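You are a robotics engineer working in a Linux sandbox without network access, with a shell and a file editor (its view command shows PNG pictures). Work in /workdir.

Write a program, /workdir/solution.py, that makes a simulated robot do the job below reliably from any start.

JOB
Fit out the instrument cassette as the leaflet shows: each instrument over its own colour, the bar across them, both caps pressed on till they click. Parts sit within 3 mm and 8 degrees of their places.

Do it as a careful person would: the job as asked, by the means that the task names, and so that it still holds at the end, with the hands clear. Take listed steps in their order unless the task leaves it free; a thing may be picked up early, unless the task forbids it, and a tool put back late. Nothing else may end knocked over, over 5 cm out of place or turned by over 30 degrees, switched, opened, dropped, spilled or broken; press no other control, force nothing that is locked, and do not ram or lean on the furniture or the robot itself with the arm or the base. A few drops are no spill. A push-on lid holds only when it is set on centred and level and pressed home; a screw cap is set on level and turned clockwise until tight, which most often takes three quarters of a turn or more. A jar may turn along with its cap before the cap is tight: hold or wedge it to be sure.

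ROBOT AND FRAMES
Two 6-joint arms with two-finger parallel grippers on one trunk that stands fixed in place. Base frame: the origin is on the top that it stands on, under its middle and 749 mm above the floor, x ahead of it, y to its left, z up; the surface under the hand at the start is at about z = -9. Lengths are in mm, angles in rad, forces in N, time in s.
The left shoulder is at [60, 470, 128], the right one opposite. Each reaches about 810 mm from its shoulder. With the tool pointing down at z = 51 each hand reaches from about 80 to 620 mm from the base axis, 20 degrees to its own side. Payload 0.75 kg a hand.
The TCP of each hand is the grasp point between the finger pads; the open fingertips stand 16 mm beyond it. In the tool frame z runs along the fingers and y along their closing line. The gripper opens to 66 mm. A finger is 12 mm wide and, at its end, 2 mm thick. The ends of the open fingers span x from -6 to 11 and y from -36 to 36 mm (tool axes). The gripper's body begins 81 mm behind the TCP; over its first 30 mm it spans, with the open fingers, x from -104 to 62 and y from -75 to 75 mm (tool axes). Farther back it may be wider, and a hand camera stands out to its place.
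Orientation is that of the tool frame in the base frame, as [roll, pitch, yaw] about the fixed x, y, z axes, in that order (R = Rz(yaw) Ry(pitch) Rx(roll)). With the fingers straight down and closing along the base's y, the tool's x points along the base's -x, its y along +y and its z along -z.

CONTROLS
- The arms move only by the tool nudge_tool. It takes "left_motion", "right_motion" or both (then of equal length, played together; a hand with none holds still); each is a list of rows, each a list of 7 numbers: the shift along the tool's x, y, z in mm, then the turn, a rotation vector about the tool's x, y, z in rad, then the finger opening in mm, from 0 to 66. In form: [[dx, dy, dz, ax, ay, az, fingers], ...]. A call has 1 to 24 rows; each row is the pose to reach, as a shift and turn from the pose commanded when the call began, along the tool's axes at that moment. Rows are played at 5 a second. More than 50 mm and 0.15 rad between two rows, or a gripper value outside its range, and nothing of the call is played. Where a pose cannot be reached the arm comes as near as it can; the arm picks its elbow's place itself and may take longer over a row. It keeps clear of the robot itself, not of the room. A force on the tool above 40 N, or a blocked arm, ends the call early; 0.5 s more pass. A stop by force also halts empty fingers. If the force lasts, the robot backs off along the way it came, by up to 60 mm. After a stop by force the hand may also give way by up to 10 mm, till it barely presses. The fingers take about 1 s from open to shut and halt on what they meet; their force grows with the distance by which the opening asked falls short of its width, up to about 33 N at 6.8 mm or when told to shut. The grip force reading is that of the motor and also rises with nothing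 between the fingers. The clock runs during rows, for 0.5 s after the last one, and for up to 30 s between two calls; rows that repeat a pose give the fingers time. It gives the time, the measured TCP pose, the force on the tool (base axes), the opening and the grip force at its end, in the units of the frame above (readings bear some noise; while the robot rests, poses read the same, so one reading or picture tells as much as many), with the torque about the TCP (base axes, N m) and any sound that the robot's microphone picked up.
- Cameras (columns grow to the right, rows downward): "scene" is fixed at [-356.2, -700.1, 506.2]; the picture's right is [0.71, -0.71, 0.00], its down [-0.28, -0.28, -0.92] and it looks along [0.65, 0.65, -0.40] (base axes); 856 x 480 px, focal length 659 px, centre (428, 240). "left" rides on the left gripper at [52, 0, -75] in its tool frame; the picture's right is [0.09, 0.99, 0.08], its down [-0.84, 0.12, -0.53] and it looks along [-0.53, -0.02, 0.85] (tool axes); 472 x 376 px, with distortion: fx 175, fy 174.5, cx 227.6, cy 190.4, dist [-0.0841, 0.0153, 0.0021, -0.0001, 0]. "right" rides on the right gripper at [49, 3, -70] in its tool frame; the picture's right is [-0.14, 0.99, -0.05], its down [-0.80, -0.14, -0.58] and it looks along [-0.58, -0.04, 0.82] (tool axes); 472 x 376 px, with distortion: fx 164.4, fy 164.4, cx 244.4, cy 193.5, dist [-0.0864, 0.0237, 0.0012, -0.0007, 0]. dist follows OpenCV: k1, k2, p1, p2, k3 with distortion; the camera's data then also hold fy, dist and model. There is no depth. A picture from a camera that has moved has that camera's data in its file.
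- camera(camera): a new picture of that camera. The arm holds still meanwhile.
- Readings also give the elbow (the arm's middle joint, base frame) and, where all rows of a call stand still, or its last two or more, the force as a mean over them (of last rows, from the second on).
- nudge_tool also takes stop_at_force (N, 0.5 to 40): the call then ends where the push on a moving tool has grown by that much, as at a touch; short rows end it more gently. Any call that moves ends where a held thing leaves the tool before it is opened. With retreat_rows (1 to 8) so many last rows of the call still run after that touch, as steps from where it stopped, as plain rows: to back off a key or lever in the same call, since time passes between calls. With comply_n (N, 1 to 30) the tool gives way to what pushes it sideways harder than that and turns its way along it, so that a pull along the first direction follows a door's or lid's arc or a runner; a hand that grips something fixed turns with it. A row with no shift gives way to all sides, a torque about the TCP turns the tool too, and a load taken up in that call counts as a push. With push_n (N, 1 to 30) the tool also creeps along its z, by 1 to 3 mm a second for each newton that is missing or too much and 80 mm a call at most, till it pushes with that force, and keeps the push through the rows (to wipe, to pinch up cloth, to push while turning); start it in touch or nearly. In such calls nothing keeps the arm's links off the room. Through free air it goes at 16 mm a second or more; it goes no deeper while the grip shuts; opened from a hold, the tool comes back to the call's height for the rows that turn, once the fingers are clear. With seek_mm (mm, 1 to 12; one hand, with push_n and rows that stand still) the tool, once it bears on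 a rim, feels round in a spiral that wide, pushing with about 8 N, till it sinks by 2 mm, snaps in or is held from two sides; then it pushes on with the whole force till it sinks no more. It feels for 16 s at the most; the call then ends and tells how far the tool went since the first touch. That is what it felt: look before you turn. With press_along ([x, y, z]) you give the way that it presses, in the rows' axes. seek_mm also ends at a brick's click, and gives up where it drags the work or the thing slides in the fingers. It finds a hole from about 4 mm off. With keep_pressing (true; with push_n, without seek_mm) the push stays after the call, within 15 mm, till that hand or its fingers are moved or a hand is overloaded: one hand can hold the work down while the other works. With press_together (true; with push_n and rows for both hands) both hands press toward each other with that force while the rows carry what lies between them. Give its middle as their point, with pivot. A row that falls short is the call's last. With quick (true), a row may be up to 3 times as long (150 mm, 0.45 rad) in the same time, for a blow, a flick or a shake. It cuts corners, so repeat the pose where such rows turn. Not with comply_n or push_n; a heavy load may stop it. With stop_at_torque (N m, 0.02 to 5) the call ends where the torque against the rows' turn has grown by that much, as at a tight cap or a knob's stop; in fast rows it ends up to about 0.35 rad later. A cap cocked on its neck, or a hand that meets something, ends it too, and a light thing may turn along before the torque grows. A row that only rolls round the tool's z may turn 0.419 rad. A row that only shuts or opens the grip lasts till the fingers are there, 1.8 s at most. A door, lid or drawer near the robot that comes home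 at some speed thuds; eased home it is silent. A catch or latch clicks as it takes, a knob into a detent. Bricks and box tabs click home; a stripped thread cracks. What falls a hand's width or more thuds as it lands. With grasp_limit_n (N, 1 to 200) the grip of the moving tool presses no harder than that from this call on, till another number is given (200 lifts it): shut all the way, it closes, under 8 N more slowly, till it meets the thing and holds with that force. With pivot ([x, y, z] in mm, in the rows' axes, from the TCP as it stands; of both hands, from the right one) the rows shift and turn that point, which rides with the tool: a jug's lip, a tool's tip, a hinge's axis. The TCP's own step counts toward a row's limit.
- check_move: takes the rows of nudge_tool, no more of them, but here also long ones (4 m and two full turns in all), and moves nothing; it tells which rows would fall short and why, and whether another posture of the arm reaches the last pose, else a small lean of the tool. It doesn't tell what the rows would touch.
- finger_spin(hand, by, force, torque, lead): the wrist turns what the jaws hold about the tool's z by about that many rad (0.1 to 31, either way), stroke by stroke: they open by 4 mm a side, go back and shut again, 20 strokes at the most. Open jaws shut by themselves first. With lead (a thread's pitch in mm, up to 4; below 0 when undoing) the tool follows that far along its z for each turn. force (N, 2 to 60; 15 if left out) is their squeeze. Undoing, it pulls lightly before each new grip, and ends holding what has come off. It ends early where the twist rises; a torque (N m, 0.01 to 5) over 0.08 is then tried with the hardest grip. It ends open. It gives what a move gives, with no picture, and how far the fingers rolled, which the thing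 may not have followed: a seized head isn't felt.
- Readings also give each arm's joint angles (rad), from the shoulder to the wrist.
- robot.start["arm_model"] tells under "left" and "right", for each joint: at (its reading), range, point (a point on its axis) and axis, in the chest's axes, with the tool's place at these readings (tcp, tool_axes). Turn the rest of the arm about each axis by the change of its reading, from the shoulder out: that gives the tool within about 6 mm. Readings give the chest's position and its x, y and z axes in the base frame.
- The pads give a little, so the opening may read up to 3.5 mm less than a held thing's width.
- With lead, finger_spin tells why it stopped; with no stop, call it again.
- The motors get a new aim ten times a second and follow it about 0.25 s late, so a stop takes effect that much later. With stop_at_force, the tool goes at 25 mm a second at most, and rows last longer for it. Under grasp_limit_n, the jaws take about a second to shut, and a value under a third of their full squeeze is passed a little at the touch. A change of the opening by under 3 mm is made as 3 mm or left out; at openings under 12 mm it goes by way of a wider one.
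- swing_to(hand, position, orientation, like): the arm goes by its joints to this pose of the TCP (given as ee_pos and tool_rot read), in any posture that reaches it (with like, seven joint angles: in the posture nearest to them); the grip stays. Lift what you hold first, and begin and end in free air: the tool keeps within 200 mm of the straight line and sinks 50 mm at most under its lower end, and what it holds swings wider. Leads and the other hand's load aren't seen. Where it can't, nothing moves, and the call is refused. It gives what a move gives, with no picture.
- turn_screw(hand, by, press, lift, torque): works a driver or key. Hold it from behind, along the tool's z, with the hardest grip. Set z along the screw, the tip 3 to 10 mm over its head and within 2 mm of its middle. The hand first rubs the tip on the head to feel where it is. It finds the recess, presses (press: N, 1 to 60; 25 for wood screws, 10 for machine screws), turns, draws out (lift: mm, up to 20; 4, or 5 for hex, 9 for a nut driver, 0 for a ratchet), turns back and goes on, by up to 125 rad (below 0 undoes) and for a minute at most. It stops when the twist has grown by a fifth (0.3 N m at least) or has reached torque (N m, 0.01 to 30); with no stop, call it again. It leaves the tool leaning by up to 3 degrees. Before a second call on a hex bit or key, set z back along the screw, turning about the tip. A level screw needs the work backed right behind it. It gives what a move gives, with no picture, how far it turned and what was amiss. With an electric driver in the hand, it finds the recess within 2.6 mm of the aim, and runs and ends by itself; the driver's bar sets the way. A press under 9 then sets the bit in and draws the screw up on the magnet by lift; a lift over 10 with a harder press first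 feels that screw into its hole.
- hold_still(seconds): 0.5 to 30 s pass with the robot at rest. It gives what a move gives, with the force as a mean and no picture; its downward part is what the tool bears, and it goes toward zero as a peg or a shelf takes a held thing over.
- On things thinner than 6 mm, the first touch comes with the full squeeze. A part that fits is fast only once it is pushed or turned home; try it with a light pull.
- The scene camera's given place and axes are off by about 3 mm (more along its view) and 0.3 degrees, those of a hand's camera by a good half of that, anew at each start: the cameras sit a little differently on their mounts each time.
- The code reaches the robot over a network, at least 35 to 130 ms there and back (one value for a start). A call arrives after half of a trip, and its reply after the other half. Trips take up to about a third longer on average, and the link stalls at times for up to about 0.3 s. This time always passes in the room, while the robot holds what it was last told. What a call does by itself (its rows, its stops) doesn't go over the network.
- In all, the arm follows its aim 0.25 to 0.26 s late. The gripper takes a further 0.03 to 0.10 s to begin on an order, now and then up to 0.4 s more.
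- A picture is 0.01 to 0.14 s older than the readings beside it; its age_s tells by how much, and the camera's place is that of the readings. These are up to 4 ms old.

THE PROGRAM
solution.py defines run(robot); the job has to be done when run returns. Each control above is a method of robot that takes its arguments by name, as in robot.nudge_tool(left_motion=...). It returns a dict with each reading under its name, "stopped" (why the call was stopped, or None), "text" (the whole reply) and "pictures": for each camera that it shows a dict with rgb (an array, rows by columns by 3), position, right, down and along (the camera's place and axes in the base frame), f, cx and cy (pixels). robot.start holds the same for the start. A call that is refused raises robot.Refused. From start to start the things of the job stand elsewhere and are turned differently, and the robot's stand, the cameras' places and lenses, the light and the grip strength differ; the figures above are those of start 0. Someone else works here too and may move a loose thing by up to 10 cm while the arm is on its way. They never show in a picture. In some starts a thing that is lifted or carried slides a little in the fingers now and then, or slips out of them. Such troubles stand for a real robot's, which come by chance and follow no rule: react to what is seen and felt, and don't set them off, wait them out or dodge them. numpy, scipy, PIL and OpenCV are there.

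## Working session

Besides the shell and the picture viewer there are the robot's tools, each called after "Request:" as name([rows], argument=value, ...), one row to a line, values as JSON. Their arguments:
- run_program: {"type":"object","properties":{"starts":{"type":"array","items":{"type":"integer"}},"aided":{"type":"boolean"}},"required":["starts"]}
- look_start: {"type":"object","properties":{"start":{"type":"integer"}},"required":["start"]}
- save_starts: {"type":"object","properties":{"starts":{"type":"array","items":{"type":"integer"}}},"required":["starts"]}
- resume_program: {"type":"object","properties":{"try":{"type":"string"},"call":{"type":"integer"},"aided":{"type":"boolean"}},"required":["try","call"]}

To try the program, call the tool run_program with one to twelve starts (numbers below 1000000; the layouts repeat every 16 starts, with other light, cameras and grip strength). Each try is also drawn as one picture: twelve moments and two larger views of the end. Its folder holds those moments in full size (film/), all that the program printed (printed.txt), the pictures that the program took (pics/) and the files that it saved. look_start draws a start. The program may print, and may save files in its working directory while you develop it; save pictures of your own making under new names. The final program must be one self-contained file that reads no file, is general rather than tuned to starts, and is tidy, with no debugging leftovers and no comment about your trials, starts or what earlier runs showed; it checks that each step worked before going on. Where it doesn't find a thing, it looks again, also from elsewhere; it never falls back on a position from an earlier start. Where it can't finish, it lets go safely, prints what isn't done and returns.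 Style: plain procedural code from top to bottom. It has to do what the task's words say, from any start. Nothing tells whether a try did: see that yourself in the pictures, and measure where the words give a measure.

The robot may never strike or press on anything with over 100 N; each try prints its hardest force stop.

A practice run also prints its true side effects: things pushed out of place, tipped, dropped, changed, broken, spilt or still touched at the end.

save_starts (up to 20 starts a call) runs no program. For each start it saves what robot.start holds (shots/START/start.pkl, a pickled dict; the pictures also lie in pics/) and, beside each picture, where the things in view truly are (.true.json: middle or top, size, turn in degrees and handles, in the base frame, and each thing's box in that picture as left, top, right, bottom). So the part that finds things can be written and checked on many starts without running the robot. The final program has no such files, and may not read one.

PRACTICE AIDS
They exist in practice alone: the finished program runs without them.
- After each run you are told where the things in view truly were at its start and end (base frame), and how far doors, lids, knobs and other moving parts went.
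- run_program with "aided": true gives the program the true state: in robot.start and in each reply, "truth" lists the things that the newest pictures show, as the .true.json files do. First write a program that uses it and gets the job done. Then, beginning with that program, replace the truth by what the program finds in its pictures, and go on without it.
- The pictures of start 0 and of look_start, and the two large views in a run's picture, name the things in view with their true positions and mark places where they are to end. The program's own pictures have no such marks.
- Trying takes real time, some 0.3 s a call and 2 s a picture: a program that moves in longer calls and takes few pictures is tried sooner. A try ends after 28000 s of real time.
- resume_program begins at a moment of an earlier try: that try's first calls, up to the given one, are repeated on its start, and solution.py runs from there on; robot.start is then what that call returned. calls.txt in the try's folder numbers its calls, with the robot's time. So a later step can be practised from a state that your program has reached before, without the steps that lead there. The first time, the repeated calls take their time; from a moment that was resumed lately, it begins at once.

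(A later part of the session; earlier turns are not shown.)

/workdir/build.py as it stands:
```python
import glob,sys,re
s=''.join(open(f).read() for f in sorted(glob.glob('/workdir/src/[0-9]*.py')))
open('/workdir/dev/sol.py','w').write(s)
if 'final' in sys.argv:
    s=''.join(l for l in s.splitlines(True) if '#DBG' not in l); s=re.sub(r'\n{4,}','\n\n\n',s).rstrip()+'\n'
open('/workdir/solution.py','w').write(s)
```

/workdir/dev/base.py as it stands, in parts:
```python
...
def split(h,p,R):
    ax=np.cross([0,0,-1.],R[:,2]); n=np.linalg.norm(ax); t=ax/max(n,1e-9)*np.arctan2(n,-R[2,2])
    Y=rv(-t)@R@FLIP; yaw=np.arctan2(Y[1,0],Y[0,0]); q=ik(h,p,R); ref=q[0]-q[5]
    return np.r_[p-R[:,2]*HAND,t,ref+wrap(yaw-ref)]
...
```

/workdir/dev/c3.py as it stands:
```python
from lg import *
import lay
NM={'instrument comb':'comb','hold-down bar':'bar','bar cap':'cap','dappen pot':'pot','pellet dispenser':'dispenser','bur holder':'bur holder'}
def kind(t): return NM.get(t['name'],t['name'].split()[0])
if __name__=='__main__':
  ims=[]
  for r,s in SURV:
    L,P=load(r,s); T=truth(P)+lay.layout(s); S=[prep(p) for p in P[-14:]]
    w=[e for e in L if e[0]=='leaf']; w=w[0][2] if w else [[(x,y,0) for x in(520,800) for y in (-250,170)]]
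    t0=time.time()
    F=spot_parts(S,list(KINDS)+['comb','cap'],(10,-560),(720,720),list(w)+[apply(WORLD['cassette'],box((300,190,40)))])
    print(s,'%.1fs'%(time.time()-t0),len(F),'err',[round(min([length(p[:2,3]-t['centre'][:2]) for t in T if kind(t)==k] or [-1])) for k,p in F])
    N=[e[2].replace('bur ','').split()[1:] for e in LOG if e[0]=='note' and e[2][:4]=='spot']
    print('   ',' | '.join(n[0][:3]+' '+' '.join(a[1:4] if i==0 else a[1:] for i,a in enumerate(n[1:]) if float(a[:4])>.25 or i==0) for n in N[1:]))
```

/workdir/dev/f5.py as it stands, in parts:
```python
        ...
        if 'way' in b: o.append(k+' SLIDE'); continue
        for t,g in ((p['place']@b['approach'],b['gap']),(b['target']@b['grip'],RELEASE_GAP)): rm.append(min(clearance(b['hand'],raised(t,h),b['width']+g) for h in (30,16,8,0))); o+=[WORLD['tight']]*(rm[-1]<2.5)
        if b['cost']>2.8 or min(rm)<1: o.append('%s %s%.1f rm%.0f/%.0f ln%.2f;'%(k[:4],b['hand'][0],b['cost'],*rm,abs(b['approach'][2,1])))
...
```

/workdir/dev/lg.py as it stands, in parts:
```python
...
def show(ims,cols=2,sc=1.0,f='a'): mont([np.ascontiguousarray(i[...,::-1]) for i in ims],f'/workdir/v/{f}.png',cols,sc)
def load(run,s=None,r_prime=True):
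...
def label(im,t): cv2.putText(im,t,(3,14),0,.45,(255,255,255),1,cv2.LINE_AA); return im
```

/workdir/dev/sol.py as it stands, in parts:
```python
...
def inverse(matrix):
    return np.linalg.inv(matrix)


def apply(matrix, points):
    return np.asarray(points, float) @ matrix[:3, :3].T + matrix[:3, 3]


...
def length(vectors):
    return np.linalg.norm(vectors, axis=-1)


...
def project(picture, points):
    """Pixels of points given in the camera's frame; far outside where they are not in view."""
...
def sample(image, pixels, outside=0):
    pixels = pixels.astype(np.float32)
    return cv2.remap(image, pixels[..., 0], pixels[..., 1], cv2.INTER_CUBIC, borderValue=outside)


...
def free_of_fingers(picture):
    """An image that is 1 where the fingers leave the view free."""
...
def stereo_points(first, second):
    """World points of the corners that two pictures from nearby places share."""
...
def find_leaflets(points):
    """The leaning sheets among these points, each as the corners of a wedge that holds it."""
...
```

```bash
cd /workdir/dev; sed -i 's/\*(rm\[-1\]<2.5)/*int(rm[-1]<2.5)/' f5.py
(python3 f5.py 0 > /tmp/a.txt & python3 f5.py 1 > /tmp/b.txt; wait); cat /tmp/a.txt /tmp/b.txt | tr -s ' ' | cut -c1-400
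```

```text
1 [293 222 4 302 231 47]172/350/455 [313 9 4 322 18 47]154/350/455 cap SLIDE
7 comb r3.4 rm10/8 ln0.00; [367 228 4 376 237 47]172/350/455 [371 14 4 379 23 47]154/350/455
13 [418 143 4 427 152 46]139/350/455 [322 -22 13 479 12 24]47/350/455
16 [374 148 4 382 156 46]139/350/455 [295 -11 13 453 4 24]51/350/455
19 [278 25 13 438 42 24]49/350/455
22 [353 195 4 361 203 45]139/350/455 [279 166 13 432 182 23]49/350/455 [278 141 13 432 157 23]49/350/455 [277 115 13 431 132 23]43/350/455 [277 90 13 430 107 23]55/350/455 [276 65 13 429 82 23]55/350/455 [275 40 13 428 56 23]49/350/455
26 [355 157 4 364 165 46]139/350/455 [271 -5 13 429 16 24]49/350/455
28 [312 200 4 320 208 45]139/350/455 [239 171 13 393 187 23]51/350/455 [238 146 13 392 162 23]43/350/455 [237 121 13 391 136 23]41/350/455 [237 95 13 391 111 23]41/350/455 [236 70 13 390 86 23]41/350/455 [235 45 13 389 61 23]49/350/455
5 [359 214 4 367 222 45]139/350/455 [286 186 13 439 201 23]49/350/455 [285 161 13 438 176 23]41/350/455 [285 135 13 438 151 23]51/350/455 [284 110 13 437 126 23]49/350/455 [283 85 13 436 101 23]51/350/455 [283 60 13 436 75 23]51/350/455 pot r6.9 rm4/3 ln0.15;
8 [352 160 4 360 168 45]124/350/455 [276 4 13 431 18 24]51/350/455 [ 493 -150 0 981 315 300]379/350/455
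15 [284 227 4 293 236 47]172/350/455 [304 14 4 313 23 47]154/350/455
18 [287 235 4 295 243 44]139/350/455 [217 201 13 369 228 23]51/350/455 [220 176 13 372 203 23]43/350/455 [222 151 13 375 178 23]51/350/455 [225 126 13 377 153 23]55/350/455 [227 101 13 380 128 23]49/350/455 [230 76 13 382 103 23]53/350/455
20 comb r3.3 rm5/15 ln0.00; [435 -79 4 444 209 27]100/350/455 comb l6.0 rm1/15 ln0.15; [273 31 13 432 45 24]49/350/455
25 [395 128 4 404 137 45]139/350/455 [319 92 13 473 123 24]49/350/455 [316 67 13 470 98 24]55/350/455 [313 42 13 467 73 24]49/350/455 [309 16 13 464 47 24]41/350/455 [306 -8 13 461 22 24]53/350/455 [303 -33 13 457 -2 24]47/350/455 [ 493 -263 0 1027 216 300]7/350/455 disp r4.6 rm2/3 ln0.00; cap r5.2 rm5/6 ln0.15;
27 [381 201 4 390 209 47]172/350/455 [299 38 13 460 56 24]49/350/455 [ 663 -953 -500 2726 1109 1500]351/350/455 bur r36.3 rm2/12 ln0.00;
30 comb r3.1 rm15/15 ln0.00; [393 231 4 401 239 45]139/350/455 [313 72 13 469 90 24]49/350/455 bar r3.3 rm15/4 ln0.00;
```

```bash
cd /workdir/dev; cat > k6.py <<'EOF'
from lg import *
ims=[]
for d in sorted(glob.glob('/workdir/runs/025_*')+glob.glob('/workdir/runs/022_start[578]')+glob.glob('/workdir/runs/019_start1'),key=lambda d:int(d.split('start')[1])%16):
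    r,s=int(d[14:17]),int(d.split('start')[1]); L,P=load(r,s,False)
    W=find_leaflets(np.vstack([stereo_points(P[18],P[19]),stereo_points(P[20],P[21])]))
    w=np.array(max(W,key=lambda w:np.mean(w,0)[1])); o,u,v=w[0],w[4]-w[0],w[2]-w[0]
    mid=o+u/2; u/=length(u); v/=length(v)
    U,V=np.meshgrid(np.linspace(200,-200,380),np.linspace(290,0,270)); G=mid+U[...,None]*u+V[...,None]*v
    best=np.zeros(U.shape); im=np.zeros(U.shape+(3,),np.uint8)
    for p in P[:22]:
        px=project(p,apply(inverse(p['view']),G)); e=p['view'][:3,3]-G
        q=(sample(free_of_fingers(p),px)>.9)*abs(e@np.cross(u,v))/length(e)**3
        im[q>best]=sample(p['rgb'],px)[q>best]; best=np.maximum(best,q)
    ims.append(label(np.clip(im*(190/np.percentile(im,80)),0,255).astype(np.uint8),str(s)))
show(ims,4,1)
EOF
python3 k6.py
```

```text
(no output)
```

View /workdir/v/a.png

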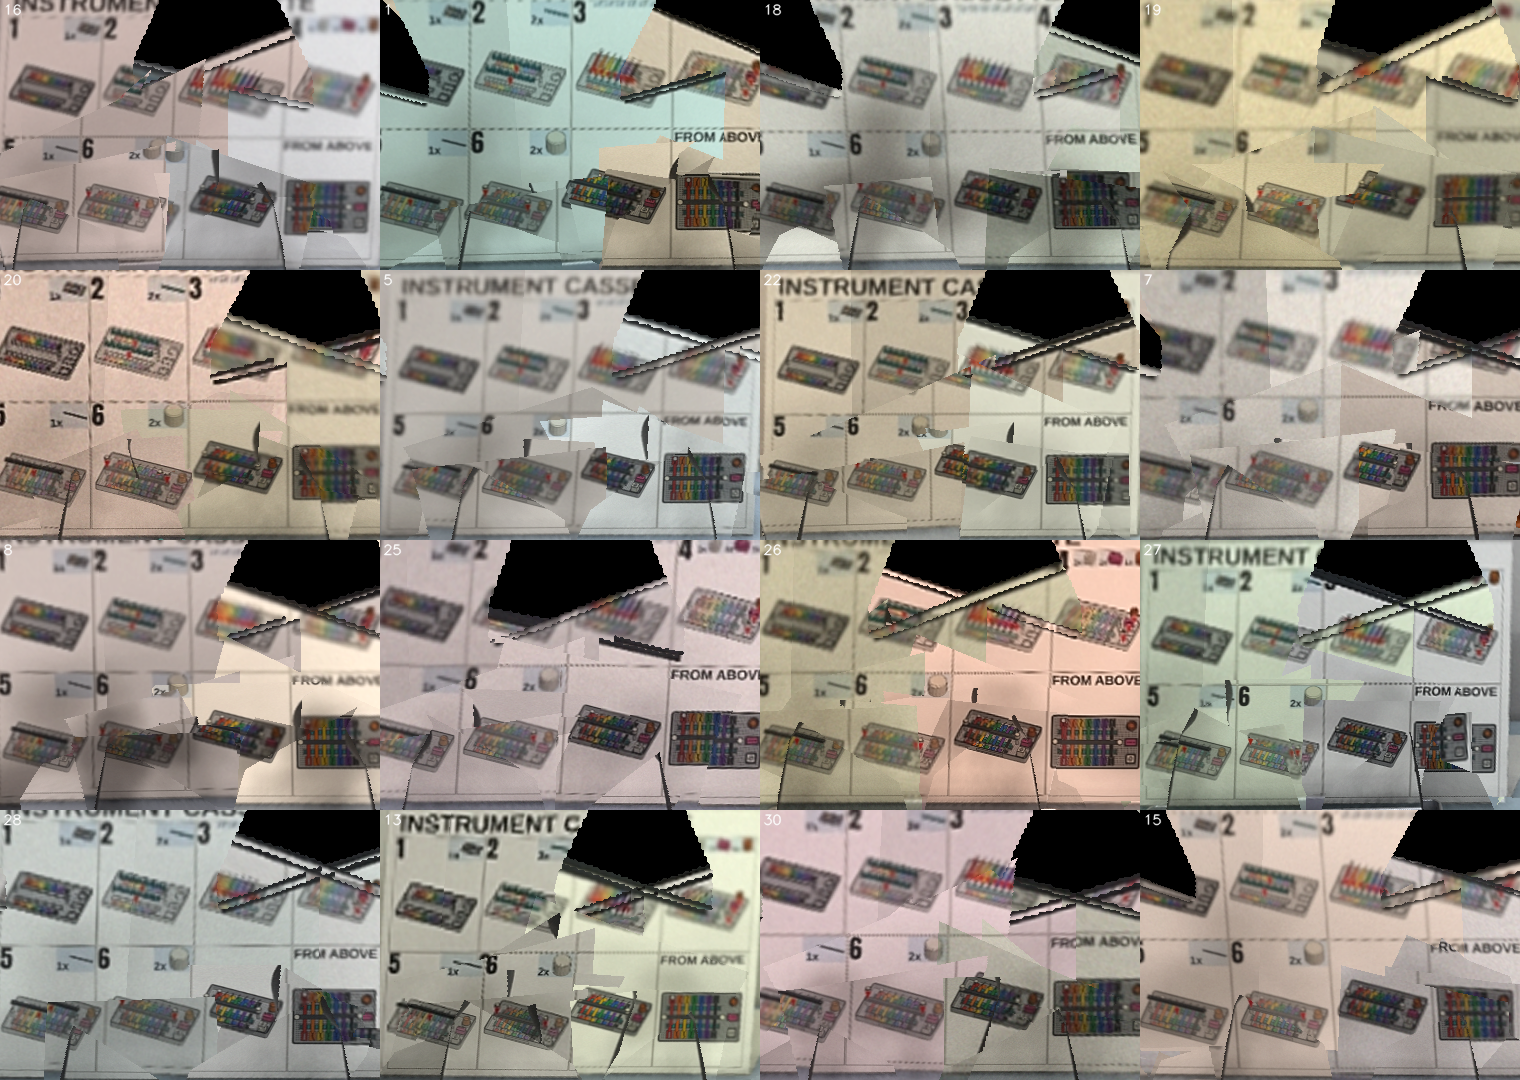

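```bash
cd /workdir && python3 build.py && tail -3 solution.py | cut -c1-100
```

```text
    note("cpu", time.process_time())  #DBG
    pickle.dump(LOG, open("log.pkl", "wb"))  #DBG
    open("notes.txt", "w").write("".join("%.0f %s\n" % e[1:] for e in LOG if e[0] == "note"))  #DBG
```

Request:
run_program(starts=[65,34,36,37,39,40,57,42,44,46,48,51])

```text
start 65: the program ran to its end; ended at 740 s after 574 calls; force stops 0; side effects: none; picture: runs/033_start65/film.png
truly, at the start (base frame, mm): instrument comb middle [97.0, 139.0, 1.0], turned 24.0 degrees; instrument comb middle [210.0, -183.0, 1.0], turned 34.0 degrees; red mirror middle [276.0, 499.0, 10.0], turned -89.0 degrees; orange probe middle [276.0, 540.0, 10.0], turned -89.0 degrees; yellow explorer middle [283.0, 292.0, 10.0], turned 91.0 degrees; green scaler middle [281.0, 332.0, 10.0], turned -89.0 degrees; blue plugger middle [279.0, 416.0, 10.0], turned -89.0 degrees; purple burnisher middle [281.0, 375.0, 10.0], turned -89.0 degrees; black excavator middle [278.0, 458.0, 10.0], turned -89.0 degrees; dappen pot middle [146.0, -39.0, 7.0], turned 90.0 degrees; bur holder middle [69.0, -224.0, 11.0], turned -45.0 degrees; pellet dispenser middle [304.0, -250.0, 7.0], turned -59.0 degrees; hold-down bar middle [210.0, -107.0, -4.0], turned 12.0 degrees; bar cap middle [385.0, 607.0, -2.0], turned 96.0 degrees; bar cap middle [142.0, 579.0, -2.0], turned 1.0 degrees; model premolar middle [395.0, -491.0, 20.0], turned -84.0 degrees
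truly, at the end (base frame, mm): instrument comb middle [342.0, 124.0, 5.0], turned -84.0 degrees; instrument comb middle [275.0, 117.0, 5.0], turned -84.0 degrees; red mirror middle [301.0, 201.0, 10.0], turned -84.0 degrees; orange probe middle [303.0, 173.0, 10.0], turned -84.0 degrees; yellow explorer middle [307.0, 147.0, 10.0], turned -84.0 degrees; green scaler middle [308.0, 120.0, 10.0], turned -84.0 degrees; blue plugger middle [311.0, 94.0, 10.0], turned -84.0 degrees; purple burnisher middle [314.0, 67.0, 10.0], turned -84.0 degrees; black excavator middle [317.0, 40.0, 10.0], turned -84.0 degrees; dappen pot middle [380.0, -17.0, 11.0], turned 5.0 degrees; bur holder middle [323.0, -23.0, 15.0], turned 96.0 degrees; pellet dispenser middle [266.0, -29.0, 11.0], turned 96.0 degrees; hold-down bar middle [308.0, 122.0, 23.0], turned 96.0 degrees; bar cap middle [297.0, 228.0, 37.0], turned -62.0 degrees; bar cap middle [319.0, 15.0, 37.0], turned 97.0 degrees; model molar middle [340.0, -442.0, 19.0], turned -84.0 degrees
The cassette is fitted out.

start 34: the program ran to its end; ended at 681 s after 509 calls; force stops 0; side effects: none; picture: runs/033_start34/film.png
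truly, at the start (base frame, mm): instrument comb middle [148.0, 90.0, 3.0], turned -80.0 degrees; instrument comb middle [503.0, -174.0, 3.0], turned -137.0 degrees; red mirror middle [265.0, 448.0, 11.0], turned -117.0 degrees; orange probe middle [335.0, 586.0, 11.0], turned -117.0 degrees; yellow explorer middle [230.0, 379.0, 11.0], turned 63.0 degrees; green scaler middle [300.0, 517.0, 11.0], turned -116.0 degrees; blue plugger middle [317.0, 552.0, 11.0], turned -117.0 degrees; purple burnisher middle [282.0, 483.0, 11.0], turned -117.0 degrees; black excavator middle [247.0, 414.0, 11.0], turned -117.0 degrees; dappen pot middle [251.0, -105.0, 9.0], turned -64.0 degrees; bur holder middle [341.0, -72.0, 12.0], turned 3.0 degrees; pellet dispenser middle [339.0, -149.0, 9.0], turned 19.0 degrees; hold-down bar middle [285.0, -215.0, -2.0], turned -3.0 degrees; bar cap middle [89.0, 336.0, 0.0], turned 89.0 degrees; bar cap middle [25.0, 166.0, 0.0], turned 58.0 degrees; model premolar middle [398.0, -472.0, 24.0], turned -84.0 degrees
truly, at the end (base frame, mm): instrument comb middle [338.0, 142.0, 6.0], turned 96.0 degrees; instrument comb middle [276.0, 135.0, 6.0], turned -84.0 degrees; red mirror middle [299.0, 212.0, 11.0], turned -84.0 degrees; orange probe middle [301.0, 187.0, 11.0], turned -84.0 degrees; yellow explorer middle [304.0, 163.0, 11.0], turned -84.0 degrees; green scaler middle [306.0, 138.0, 11.0], turned -84.0 degrees; blue plugger middle [309.0, 114.0, 11.0], turned -84.0 degrees; purple burnisher middle [313.0, 88.0, 11.0], turned -84.0 degrees; black excavator middle [314.0, 63.0, 11.0], turned -84.0 degrees; dappen pot middle [374.0, 9.0, 12.0], turned 173.0 degrees; bur holder middle [320.0, 4.0, 16.0], turned -84.0 degrees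; pellet dispenser middle [267.0, -1.0, 12.0], turned -174.0 degrees; hold-down bar middle [306.0, 139.0, 23.0], turned -84.0 degrees; bar cap middle [317.0, 40.0, 37.0], turned -101.0 degrees; bar cap middle [295.0, 238.0, 37.0], turned 97.0 degrees; model molar middle [340.0, -421.0, 23.0], turned -84.0 degrees
The cassette is fitted out.

start 36: the program ran to its end; ended at 718 s after 549 calls; force stops 0; side effects: none; picture: runs/033_start36/film.png
truly, at the start (base frame, mm): instrument comb middle [472.0, 12.0, 9.0], turned 89.0 degrees; instrument comb middle [133.0, -9.0, 9.0], turned 93.0 degrees; red mirror middle [278.0, 406.0, 18.0], turned -109.0 degrees; orange probe middle [252.0, 329.0, 18.0], turned -109.0 degrees; yellow explorer middle [239.0, 290.0, 18.0], turned 71.0 degrees; green scaler middle [292.0, 444.0, 18.0], turned -109.0 degrees; blue plugger middle [319.0, 520.0, 18.0], turned -109.0 degrees; purple burnisher middle [266.0, 366.0, 18.0], turned -109.0 degrees; black excavator middle [305.0, 482.0, 18.0], turned -109.0 degrees; dappen pot middle [297.0, -167.0, 15.0], turned 92.0 degrees; bur holder middle [524.0, -360.0, 19.0], turned 105.0 degrees; pellet dispenser middle [353.0, -372.0, 15.0], turned -91.0 degrees; hold-down bar middle [362.0, -236.0, 5.0], turned 29.0 degrees; bar cap middle [521.0, 540.0, 6.0], turned 24.0 degrees; bar cap middle [402.0, 309.0, 6.0], turned 106.0 degrees; instrument cassette middle [350.0, 64.0, 22.0], turned -89.0 degrees
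truly, at the end (base frame, mm): instrument comb middle [319.0, 89.0, 13.0], turned -89.0 degrees; instrument comb middle [385.0, 90.0, 13.0], turned 91.0 degrees; red mirror middle [352.0, 167.0, 18.0], turned -89.0 degrees; orange probe middle [351.0, 140.0, 18.0], turned -89.0 degrees; yellow explorer middle [352.0, 115.0, 18.0], turned -89.0 degrees; green scaler middle [352.0, 89.0, 18.0], turned -89.0 degrees; blue plugger middle [351.0, 63.0, 18.0], turned -89.0 degrees; purple burnisher middle [353.0, 38.0, 18.0], turned -89.0 degrees; black excavator middle [352.0, 11.0, 18.0], turned -89.0 degrees; dappen pot middle [409.0, -51.0, 19.0], turned -42.0 degrees; bur holder middle [353.0, -52.0, 23.0], turned -89.0 degrees; pellet dispenser middle [298.0, -53.0, 19.0], turned 91.0 degrees; hold-down bar middle [352.0, 89.0, 30.0], turned 91.0 degrees; bar cap middle [353.0, -15.0, 44.0], turned -136.0 degrees; bar cap middle [350.0, 193.0, 44.0], turned 140.0 degrees; model molar middle [329.0, -472.0, 30.0], turned -89.0 degrees
543 Trying again: the pot has moved
The cassette is fitted out.

start 37: the program ran to its end; ended at 764 s after 576 calls; force stops 0; side effects: none; picture: runs/033_start37/film.png
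truly, at the start (base frame, mm): instrument comb middle [299.0, -118.0, 2.0], turned -8.0 degrees; instrument comb middle [144.0, -6.0, 2.0], turned 83.0 degrees; red mirror middle [458.0, 403.0, 11.0], turned -113.0 degrees; orange probe middle [504.0, 511.0, 11.0], turned -113.0 degrees; yellow explorer middle [415.0, 295.0, 11.0], turned 67.0 degrees; green scaler middle [489.0, 475.0, 11.0], turned -113.0 degrees; blue plugger middle [474.0, 440.0, 11.0], turned -113.0 degrees; purple burnisher middle [445.0, 367.0, 11.0], turned -113.0 degrees; black excavator middle [429.0, 331.0, 11.0], turned -113.0 degrees; dappen pot middle [604.0, -153.0, 8.0], turned 92.0 degrees; bur holder middle [112.0, -262.0, 12.0], turned 121.0 degrees; pellet dispenser middle [281.0, -292.0, 8.0], turned -63.0 degrees; hold-down bar middle [319.0, -206.0, -2.0], turned -22.0 degrees; bar cap middle [264.0, 286.0, 0.0], turned -76.0 degrees; bar cap middle [156.0, 349.0, 0.0], turned -77.0 degrees; instrument rest middle [459.0, 403.0, 4.0], turned -113.0 degrees
truly, at the end (base frame, mm): instrument comb middle [406.0, 114.0, 6.0], turned -92.0 degrees; instrument comb middle [343.0, 116.0, 6.0], turned -92.0 degrees; red mirror middle [380.0, 191.0, 11.0], turned -93.0 degrees; orange probe middle [377.0, 164.0, 11.0], turned -93.0 degrees; yellow explorer middle [377.0, 139.0, 11.0], turned -93.0 degrees; green scaler middle [375.0, 115.0, 11.0], turned -93.0 degrees; blue plugger middle [374.0, 90.0, 11.0], turned -92.0 degrees; purple burnisher middle [375.0, 65.0, 11.0], turned -92.0 degrees; black excavator middle [371.0, 39.0, 11.0], turned -92.0 degrees; dappen pot middle [423.0, -23.0, 12.0], turned 135.0 degrees; bur holder middle [368.0, -21.0, 16.0], turned -92.0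 degrees; pellet dispenser middle [314.0, -19.0, 12.0], turned -92.0 degrees; hold-down bar middle [374.0, 116.0, 23.0], turned 87.0 degrees; bar cap middle [379.0, 215.0, 37.0], turned 175.0 degrees; bar cap middle [370.0, 15.0, 37.0], turned 61.0 degrees; model molar middle [340.0, -421.0, 23.0], turned -95.0 degrees
526 Trying again: the fingers missed the pot
628 Trying again: the right arm stopped: stopped in row 7 (right hand): the held thing left the tool; the commanded pose is now the measured one
The cassette is fitted out.

start 39: the program ran to its end; ended at 927 s after 645 calls; force stops 0; side effects: none; picture: runs/033_start39/film.png
truly, at the start (base frame, mm): instrument comb middle [339.0, -92.0, 9.0], turned 3.0 degrees; instrument comb middle [413.0, -164.0, 9.0], turned 2.0 degrees; red mirror middle [261.0, 366.0, 18.0], turned -92.0 degrees; orange probe middle [267.0, 531.0, 18.0], turned -92.0 degrees; yellow explorer middle [263.0, 448.0, 18.0], turned 88.0 degrees; green scaler middle [257.0, 282.0, 18.0], turned 88.0 degrees; blue plugger middle [265.0, 490.0, 18.0], turned -92.0 degrees; purple burnisher middle [258.0, 324.0, 18.0], turned -92.0 degrees; black excavator middle [262.0, 407.0, 18.0], turned -92.0 degrees; dappen pot middle [496.0, -95.0, 15.0], turned -9.0 degrees; bur holder middle [440.0, -265.0, 19.0], turned 157.0 degrees; pellet dispenser middle [231.0, 20.0, 15.0], turned -48.0 degrees; hold-down bar middle [289.0, -197.0, 4.0], turned 1.0 degrees; bar cap middle [428.0, 589.0, 6.0], turned 76.0 degrees; bar cap middle [497.0, 158.0, 6.0], turned 57.0 degrees; instrument cassette middle [379.0, 99.0, 22.0], turned -89.0 degrees
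truly, at the end (base frame, mm): instrument comb middle [412.0, 127.0, 13.0], turned 91.0 degrees; instrument comb middle [344.0, 125.0, 13.0], turned 91.0 degrees; red mirror middle [375.0, 205.0, 18.0], turned -89.0 degrees; orange probe middle [377.0, 178.0, 18.0], turned -89.0 degrees; yellow explorer middle [377.0, 152.0, 18.0], turned -89.0 degrees; green scaler middle [377.0, 125.0, 18.0], turned -89.0 degrees; blue plugger middle [379.0, 99.0, 18.0], turned -89.0 degrees; purple burnisher middle [379.0, 72.0, 18.0], turned -89.0 degrees; black excavator middle [378.0, 45.0, 18.0], turned -89.0 degrees; dappen pot middle [438.0, -18.0, 19.0], turned 83.0 degrees; bur holder middle [381.0, -19.0, 23.0], turned -89.0 degrees; pellet dispenser middle [324.0, -21.0, 19.0], turned -88.0 degrees; hold-down bar middle [378.0, 127.0, 31.0], turned 91.0 degrees; bar cap middle [375.0, 233.0, 45.0], turned 94.0 degrees; bar cap middle [380.0, 19.0, 45.0], turned -46.0 degrees; model molar middle [377.0, -441.0, 29.0], turned -57.0 degrees
288 Trying again: the comb does not go into its place
368 Trying again: the right arm cannot reach that far
The cassette is fitted out.

start 40: the program ran to its end; ended at 1232 s after 781 calls; force stops 0; side effects: none; picture: runs/033_start40/film.png
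truly, at the start (base frame, mm): instrument comb middle [182.0, -7.0, 2.0], turned -82.0 degrees; instrument comb middle [130.0, -276.0, 2.0], turned -93.0 degrees; red mirror middle [376.0, 466.0, 11.0], turned 87.0 degrees; orange probe middle [367.0, 267.0, 11.0], turned 87.0 degrees; yellow explorer middle [374.0, 426.0, 11.0], turned -93.0 degrees; green scaler middle [371.0, 346.0, 11.0], turned 87.0 degrees; blue plugger middle [369.0, 307.0, 11.0], turned 87.0 degrees; purple burnisher middle [372.0, 386.0, 11.0], turned 87.0 degrees; black excavator middle [364.0, 228.0, 11.0], turned -93.0 degrees; dappen pot middle [472.0, -255.0, 8.0], turned -150.0 degrees; bur holder middle [460.0, -400.0, 12.0], turned -119.0 degrees; pellet dispenser middle [264.0, -264.0, 8.0], turned 66.0 degrees; hold-down bar middle [355.0, -206.0, -2.0], turned -4.0 degrees; bar cap middle [238.0, 168.0, 0.0], turned 29.0 degrees; bar cap middle [597.0, 368.0, 0.0], turned 17.0 degrees; instrument cassette middle [350.0, 38.0, 15.0], turned -90.0 degrees
truly, at the end (base frame, mm): instrument comb middle [385.0, 60.0, 6.0], turned 90.0 degrees; instrument comb middle [321.0, 60.0, 6.0], turned 90.0 degrees; red mirror middle [355.0, 136.0, 11.0], turned -91.0 degrees; orange probe middle [353.0, 110.0, 11.0], turned -90.0 degrees; yellow explorer middle [354.0, 86.0, 11.0], turned -90.0 degrees; green scaler middle [353.0, 60.0, 11.0], turned -90.0 degrees; blue plugger middle [353.0, 34.0, 11.0], turned -90.0 degrees; purple burnisher middle [352.0, 9.0, 11.0], turned -90.0 degrees; black excavator middle [352.0, -17.0, 11.0], turned -90.0 degrees; dappen pot middle [407.0, -79.0, 12.0], turned 32.0 degrees; bur holder middle [352.0, -77.0, 16.0], turned 90.0 degrees; pellet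 dispenser middle [297.0, -77.0, 12.0], turned -90.0 degrees; hold-down bar middle [353.0, 61.0, 23.0], turned -90.0 degrees; bar cap middle [353.0, 163.0, 37.0], turned -67.0 degrees; bar cap middle [352.0, -41.0, 37.0], turned -37.0 degrees; model premolar middle [300.0, -465.0, 25.0], turned -107.0 degrees
176 Trying again: the comb has moved
549 Trying again: the black does not sit right
The cassette is fitted out.

start 57: the program ran to its end; ended at 702 s after 524 calls; force stops 0; side effects: none; picture: runs/033_start57/film.png
truly, at the start (base frame, mm): instrument comb middle [176.0, 8.0, 8.0], turned -113.0 degrees; instrument comb middle [255.0, -180.0, 8.0], turned -47.0 degrees; red mirror middle [349.0, 271.0, 17.0], turned 99.0 degrees; orange probe middle [317.0, 465.0, 17.0], turned -81.0 degrees; yellow explorer middle [353.0, 234.0, 17.0], turned 99.0 degrees; green scaler middle [329.0, 388.0, 17.0], turned -81.0 degrees; blue plugger middle [335.0, 350.0, 17.0], turned -81.0 degrees; purple burnisher middle [323.0, 427.0, 17.0], turned -81.0 degrees; black excavator middle [343.0, 310.0, 17.0], turned 99.0 degrees; dappen pot middle [230.0, -368.0, 14.0], turned 156.0 degrees; bur holder middle [393.0, -392.0, 18.0], turned -117.0 degrees; pellet dispenser middle [509.0, -291.0, 14.0], turned 42.0 degrees; hold-down bar middle [296.0, -290.0, 4.0], turned -10.0 degrees; bar cap middle [493.0, -30.0, 6.0], turned 19.0 degrees; bar cap middle [523.0, 362.0, 6.0], turned 49.0 degrees; instrument cassette middle [385.0, 12.0, 21.0], turned -96.0 degrees
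truly, at the end (base frame, mm): instrument comb middle [420.0, 34.0, 12.0], turned 84.0 degrees; instrument comb middle [357.0, 41.0, 12.0], turned -96.0 degrees; red mirror middle [397.0, 112.0, 17.0], turned -96.0 degrees; orange probe middle [394.0, 87.0, 17.0], turned -96.0 degrees; yellow explorer middle [391.0, 62.0, 17.0], turned -97.0 degrees; green scaler middle [387.0, 38.0, 17.0], turned -97.0 degrees; blue plugger middle [386.0, 12.0, 17.0], turned -96.0 degrees; purple burnisher middle [384.0, -13.0, 17.0], turned -96.0 degrees; black excavator middle [380.0, -38.0, 17.0], turned -96.0 degrees; dappen pot middle [427.0, -105.0, 18.0], turned -54.0 degrees; bur holder middle [373.0, -99.0, 22.0], turned 83.0 degrees; pellet dispenser middle [318.0, -93.0, 18.0], turned -96.0 degrees; hold-down bar middle [388.0, 38.0, 29.0], turned -97.0 degrees; bar cap middle [376.0, -63.0, 43.0], turned 117.0 degrees; bar cap middle [399.0, 138.0, 43.0], turned -73.0 degrees; instrument rest middle [336.0, 347.0, 10.0], turned -81.0 degrees
The cassette is fitted out.

start 42: the program ran to its end; ended at 669 s after 521 calls; force stops 0; side effects: none; picture: runs/033_start42/film.png
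truly, at the start (base frame, mm): instrument comb middle [158.0, 33.0, 5.0], turned -100.0 degrees; instrument comb middle [428.0, -380.0, 5.0], turned -89.0 degrees; red mirror middle [272.0, 324.0, 14.0], turned -118.0 degrees; orange probe middle [253.0, 289.0, 14.0], turned -118.0 degrees; yellow explorer middle [234.0, 253.0, 14.0], turned 62.0 degrees; green scaler middle [347.0, 466.0, 14.0], turned -118.0 degrees; blue plugger middle [310.0, 396.0, 14.0], turned -118.0 degrees; purple burnisher middle [329.0, 431.0, 14.0], turned -118.0 degrees; black excavator middle [291.0, 360.0, 14.0], turned -118.0 degrees; dappen pot middle [505.0, -292.0, 12.0], turned -149.0 degrees; bur holder middle [43.0, -128.0, 15.0], turned 42.0 degrees; pellet dispenser middle [224.0, -365.0, 12.0], turned 105.0 degrees; hold-down bar middle [206.0, -238.0, 1.0], turned -3.0 degrees; bar cap middle [201.0, 502.0, 3.0], turned 55.0 degrees; bar cap middle [394.0, 248.0, 3.0], turned -178.0 degrees; instrument cassette middle [354.0, 31.0, 19.0], turned -94.0 degrees
truly, at the end (base frame, mm): instrument comb middle [390.0, 52.0, 9.0], turned 87.0 degrees; instrument comb middle [325.0, 56.0, 9.0], turned -93.0 degrees; red mirror middle [362.0, 131.0, 14.0], turned -93.0 degrees; orange probe middle [360.0, 104.0, 14.0], turned -94.0 degrees; yellow explorer middle [358.0, 79.0, 14.0], turned -93.0 degrees; green scaler middle [357.0, 53.0, 14.0], turned -94.0 degrees; blue plugger middle [355.0, 28.0, 14.0], turned -94.0 degrees; purple burnisher middle [354.0, 2.0, 14.0], turned -94.0 degrees; black excavator middle [351.0, -24.0, 14.0], turned -94.0 degrees; dappen pot middle [404.0, -89.0, 15.0], turned -116.0 degrees; bur holder middle [349.0, -86.0, 19.0], turned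 86.0 degrees; pellet dispenser middle [293.0, -83.0, 15.0], turned 87.0 degrees; hold-down bar middle [357.0, 55.0, 27.0], turned -93.0 degrees; bar cap middle [351.0, -49.0, 41.0], turned 179.0 degrees; bar cap middle [363.0, 158.0, 41.0], turned 90.0 degrees; model molar middle [320.0, -508.0, 25.0], turned -93.0 degrees
The cassette is fitted out.

start 44: the program ran to its end; ended at 799 s after 604 calls; force stops 0; side effects: none; picture: runs/033_start44/film.png
truly, at the start (base frame, mm): instrument comb middle [424.0, -69.0, 8.0], turned 81.0 degrees; instrument comb middle [205.0, -122.0, 8.0], turned 3.0 degrees; red mirror middle [282.0, 354.0, 17.0], turned -101.0 degrees; orange probe middle [311.0, 508.0, 17.0], turned -101.0 degrees; yellow explorer middle [289.0, 392.0, 17.0], turned 79.0 degrees; green scaler middle [297.0, 431.0, 17.0], turned 79.0 degrees; blue plugger middle [275.0, 315.0, 17.0], turned 79.0 degrees; purple burnisher middle [304.0, 469.0, 17.0], turned 79.0 degrees; black excavator middle [267.0, 276.0, 17.0], turned 79.0 degrees; dappen pot middle [220.0, -265.0, 14.0], turned -104.0 degrees; bur holder middle [167.0, -259.0, 18.0], turned -53.0 degrees; pellet dispenser middle [85.0, -329.0, 14.0], turned 74.0 degrees; hold-down bar middle [363.0, -239.0, 4.0], turned -26.0 degrees; bar cap middle [429.0, 246.0, 6.0], turned 146.0 degrees; bar cap middle [564.0, 390.0, 6.0], turned 130.0 degrees; instrument cassette middle [308.0, 79.0, 21.0], turned -92.0 degrees
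truly, at the end (base frame, mm): instrument comb middle [279.0, 104.0, 12.0], turned 89.0 degrees; instrument comb middle [342.0, 102.0, 12.0], turned 89.0 degrees; red mirror middle [314.0, 178.0, 17.0], turned -92.0 degrees; orange probe middle [312.0, 152.0, 17.0], turned -92.0 degrees; yellow explorer middle [310.0, 127.0, 17.0], turned -92.0 degrees; green scaler middle [311.0, 103.0, 17.0], turned -91.0 degrees; blue plugger middle [310.0, 78.0, 17.0], turned -92.0 degrees; purple burnisher middle [309.0, 52.0, 17.0], turned -91.0 degrees; black excavator middle [307.0, 26.0, 17.0], turned -92.0 degrees; dappen pot middle [360.0, -35.0, 18.0], turned -178.0 degrees; bur holder middle [307.0, -34.0, 22.0], turned -91.0 degrees; pellet dispenser middle [253.0, -32.0, 18.0], turned -92.0 degrees; hold-down bar middle [310.0, 104.0, 29.0], turned 89.0 degrees; bar cap middle [313.0, 204.0, 42.0], turned 157.0 degrees; bar cap middle [308.0, 2.0, 42.0], turned 86.0 degrees; model premolar middle [262.0, -384.0, 27.0], turned -147.0 degrees
223 Trying again: the right arm stopped: stopped in row 7 (right hand): the held thing left the tool; the commanded pose is now the measured one
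267 Trying again: the right arm stopped: stopped in row 7 (right hand): the held thing left the tool; the commanded pose is now the measured one
666 Trying again: the right arm stopped: stopped in row 6 (right hand): the held thing left the tool; the commanded pose is now the measured one
The cassette is fitted out.

start 46: the program ran to its end; ended at 715 s after 542 calls; force stops 0; side effects: none; picture: runs/033_start46/film.png
truly, at the start (base frame, mm): instrument comb middle [167.0, -26.0, 9.0], turned 107.0 degrees; instrument comb middle [366.0, -92.0, 9.0], turned 24.0 degrees; red mirror middle [395.0, 436.0, 18.0], turned -84.0 degrees; orange probe middle [379.0, 593.0, 18.0], turned -84.0 degrees; yellow explorer middle [401.0, 357.0, 18.0], turned 96.0 degrees; green scaler middle [398.0, 396.0, 18.0], turned -84.0 degrees; blue plugger middle [387.0, 516.0, 18.0], turned -84.0 degrees; purple burnisher middle [383.0, 554.0, 18.0], turned -84.0 degrees; black excavator middle [391.0, 475.0, 18.0], turned -84.0 degrees; dappen pot middle [505.0, -172.0, 15.0], turned 161.0 degrees; bur holder middle [395.0, -305.0, 19.0], turned -176.0 degrees; pellet dispenser middle [513.0, -262.0, 15.0], turned 112.0 degrees; hold-down bar middle [337.0, -237.0, 5.0], turned -17.0 degrees; bar cap middle [508.0, 180.0, 7.0], turned -2.0 degrees; bar cap middle [579.0, 390.0, 7.0], turned -48.0 degrees; instrument cassette middle [392.0, 109.0, 22.0], turned -92.0 degrees
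truly, at the end (base frame, mm): instrument comb middle [428.0, 132.0, 13.0], turned -92.0 degrees; instrument comb middle [364.0, 135.0, 13.0], turned 88.0 degrees; red mirror middle [400.0, 210.0, 18.0], turned -92.0 degrees; orange probe middle [397.0, 183.0, 18.0], turned -92.0 degrees; yellow explorer middle [398.0, 159.0, 18.0], turned -92.0 degrees; green scaler middle [396.0, 133.0, 18.0], turned -92.0 degrees; blue plugger middle [396.0, 107.0, 18.0], turned -92.0 degrees; purple burnisher middle [395.0, 83.0, 18.0], turned -92.0 degrees; black excavator middle [392.0, 57.0, 18.0], turned -92.0 degrees; dappen pot middle [445.0, -7.0, 19.0], turned -103.0 degrees; bur holder middle [390.0, -5.0, 23.0], turned -92.0 degrees; pellet dispenser middle [335.0, -3.0, 19.0], turned 179.0 degrees; hold-down bar middle [396.0, 134.0, 30.0], turned -92.0 degrees; bar cap middle [399.0, 236.0, 44.0], turned -93.0 degrees; bar cap middle [392.0, 32.0, 44.0], turned -61.0 degrees; model premolar middle [298.0, -426.0, 29.0], turned -92.0 degrees
The cassette is fitted out.

start 48: the program ran to its end; ended at 709 s after 527 calls; force stops 0; side effects: none; picture: runs/033_start48/film.png
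truly, at the start (base frame, mm): instrument comb middle [418.0, -399.0, 1.0], turned 33.0 degrees; instrument comb middle [184.0, -121.0, 1.0], turned -99.0 degrees; red mirror middle [300.0, 365.0, 10.0], turned -86.0 degrees; orange probe middle [295.0, 444.0, 10.0], turned -86.0 degrees; yellow explorer middle [313.0, 203.0, 10.0], turned 94.0 degrees; green scaler middle [298.0, 404.0, 10.0], turned -86.0 degrees; blue plugger middle [303.0, 324.0, 10.0], turned -86.0 degrees; purple burnisher middle [309.0, 243.0, 10.0], turned 94.0 degrees; black excavator middle [307.0, 283.0, 10.0], turned -86.0 degrees; dappen pot middle [387.0, -271.0, 8.0], turned 80.0 degrees; bur holder middle [343.0, -212.0, 12.0], turned -45.0 degrees; pellet dispenser middle [420.0, -224.0, 8.0], turned -36.0 degrees; hold-down bar middle [258.0, -298.0, -3.0], turned -6.0 degrees; bar cap middle [559.0, 464.0, -1.0], turned -169.0 degrees; bar cap middle [464.0, 255.0, -1.0], turned 51.0 degrees; instrument cassette middle [374.0, 22.0, 15.0], turned -91.0 degrees
truly, at the end (base frame, mm): instrument comb middle [345.0, 44.0, 5.0], turned 89.0 degrees; instrument comb middle [410.0, 42.0, 5.0], turned -91.0 degrees; red mirror middle [380.0, 120.0, 10.0], turned -91.0 degrees; orange probe middle [379.0, 94.0, 10.0], turned -92.0 degrees; yellow explorer middle [378.0, 68.0, 10.0], turned -92.0 degrees; green scaler middle [378.0, 43.0, 10.0], turned -92.0 degrees; blue plugger middle [377.0, 17.0, 10.0], turned -92.0 degrees; purple burnisher middle [376.0, -8.0, 10.0], turned -92.0 degrees; black excavator middle [375.0, -35.0, 10.0], turned -92.0 degrees; dappen pot middle [429.0, -98.0, 12.0], turned -73.0 degrees; bur holder middle [373.0, -97.0, 15.0], turned 88.0 degrees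; pellet dispenser middle [318.0, -95.0, 12.0], turned 179.0 degrees; hold-down bar middle [377.0, 43.0, 23.0], turned -91.0 degrees; bar cap middle [374.0, -60.0, 37.0], turned 57.0 degrees; bar cap middle [380.0, 147.0, 37.0], turned -111.0 degrees; instrument rest middle [303.0, 323.0, 3.0], turned -86.0 degrees
The cassette is fitted out.

start 51: the program ran to its end; ended at 695 s after 521 calls; force stops 0; side effects: none; picture: runs/033_start51/film.png
truly, at the start (base frame, mm): instrument comb middle [351.0, -366.0, 9.0], turned -177.0 degrees; instrument comb middle [175.0, -315.0, 9.0], turned 2.0 degrees; red mirror middle [318.0, 378.0, 17.0], turned -112.0 degrees; orange probe middle [350.0, 540.0, 18.0], turned -109.0 degrees; yellow explorer middle [270.0, 309.0, 18.0], turned 71.0 degrees; green scaler middle [309.0, 424.0, 18.0], turned -109.0 degrees; blue plugger middle [336.0, 502.0, 18.0], turned -109.0 degrees; purple burnisher middle [322.0, 464.0, 18.0], turned -109.0 degrees; black excavator middle [282.0, 347.0, 18.0], turned -109.0 degrees; dappen pot middle [176.0, -133.0, 15.0], turned 163.0 degrees; bur holder middle [165.0, -204.0, 19.0], turned 17.0 degrees; pellet dispenser middle [393.0, -183.0, 15.0], turned 41.0 degrees; hold-down bar middle [390.0, -278.0, 4.0], turned -11.0 degrees; bar cap middle [497.0, 35.0, 6.0], turned -37.0 degrees; bar cap middle [225.0, 218.0, 6.0], turned -88.0 degrees; instrument cassette middle [358.0, 60.0, 22.0], turned -92.0 degrees
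truly, at the end (base frame, mm): instrument comb middle [396.0, 81.0, 13.0], turned 89.0 degrees; instrument comb middle [329.0, 82.0, 13.0], turned -91.0 degrees; red mirror middle [364.0, 160.0, 18.0], turned -91.0 degrees; orange probe middle [364.0, 133.0, 18.0], turned -91.0 degrees; yellow explorer middle [363.0, 107.0, 18.0], turned -91.0 degrees; green scaler middle [363.0, 82.0, 18.0], turned -91.0 degrees; blue plugger middle [361.0, 56.0, 18.0], turned -91.0 degrees; purple burnisher middle [360.0, 28.0, 18.0], turned -91.0 degrees; black excavator middle [361.0, 2.0, 18.0], turned -91.0 degrees; dappen pot middle [417.0, -62.0, 19.0], turned 61.0 degrees; bur holder middle [359.0, -60.0, 23.0], turned -91.0 degrees; pellet dispenser middle [303.0, -60.0, 19.0], turned 88.0 degrees; hold-down bar middle [362.0, 83.0, 30.0], turned -91.0 degrees; bar cap middle [360.0, -23.0, 45.0], turned -115.0 degrees; bar cap middle [364.0, 187.0, 45.0], turned 110.0 degrees; instrument rest middle [309.0, 424.0, 11.0], turned -109.0 degrees
The cassette is fitted out.
```

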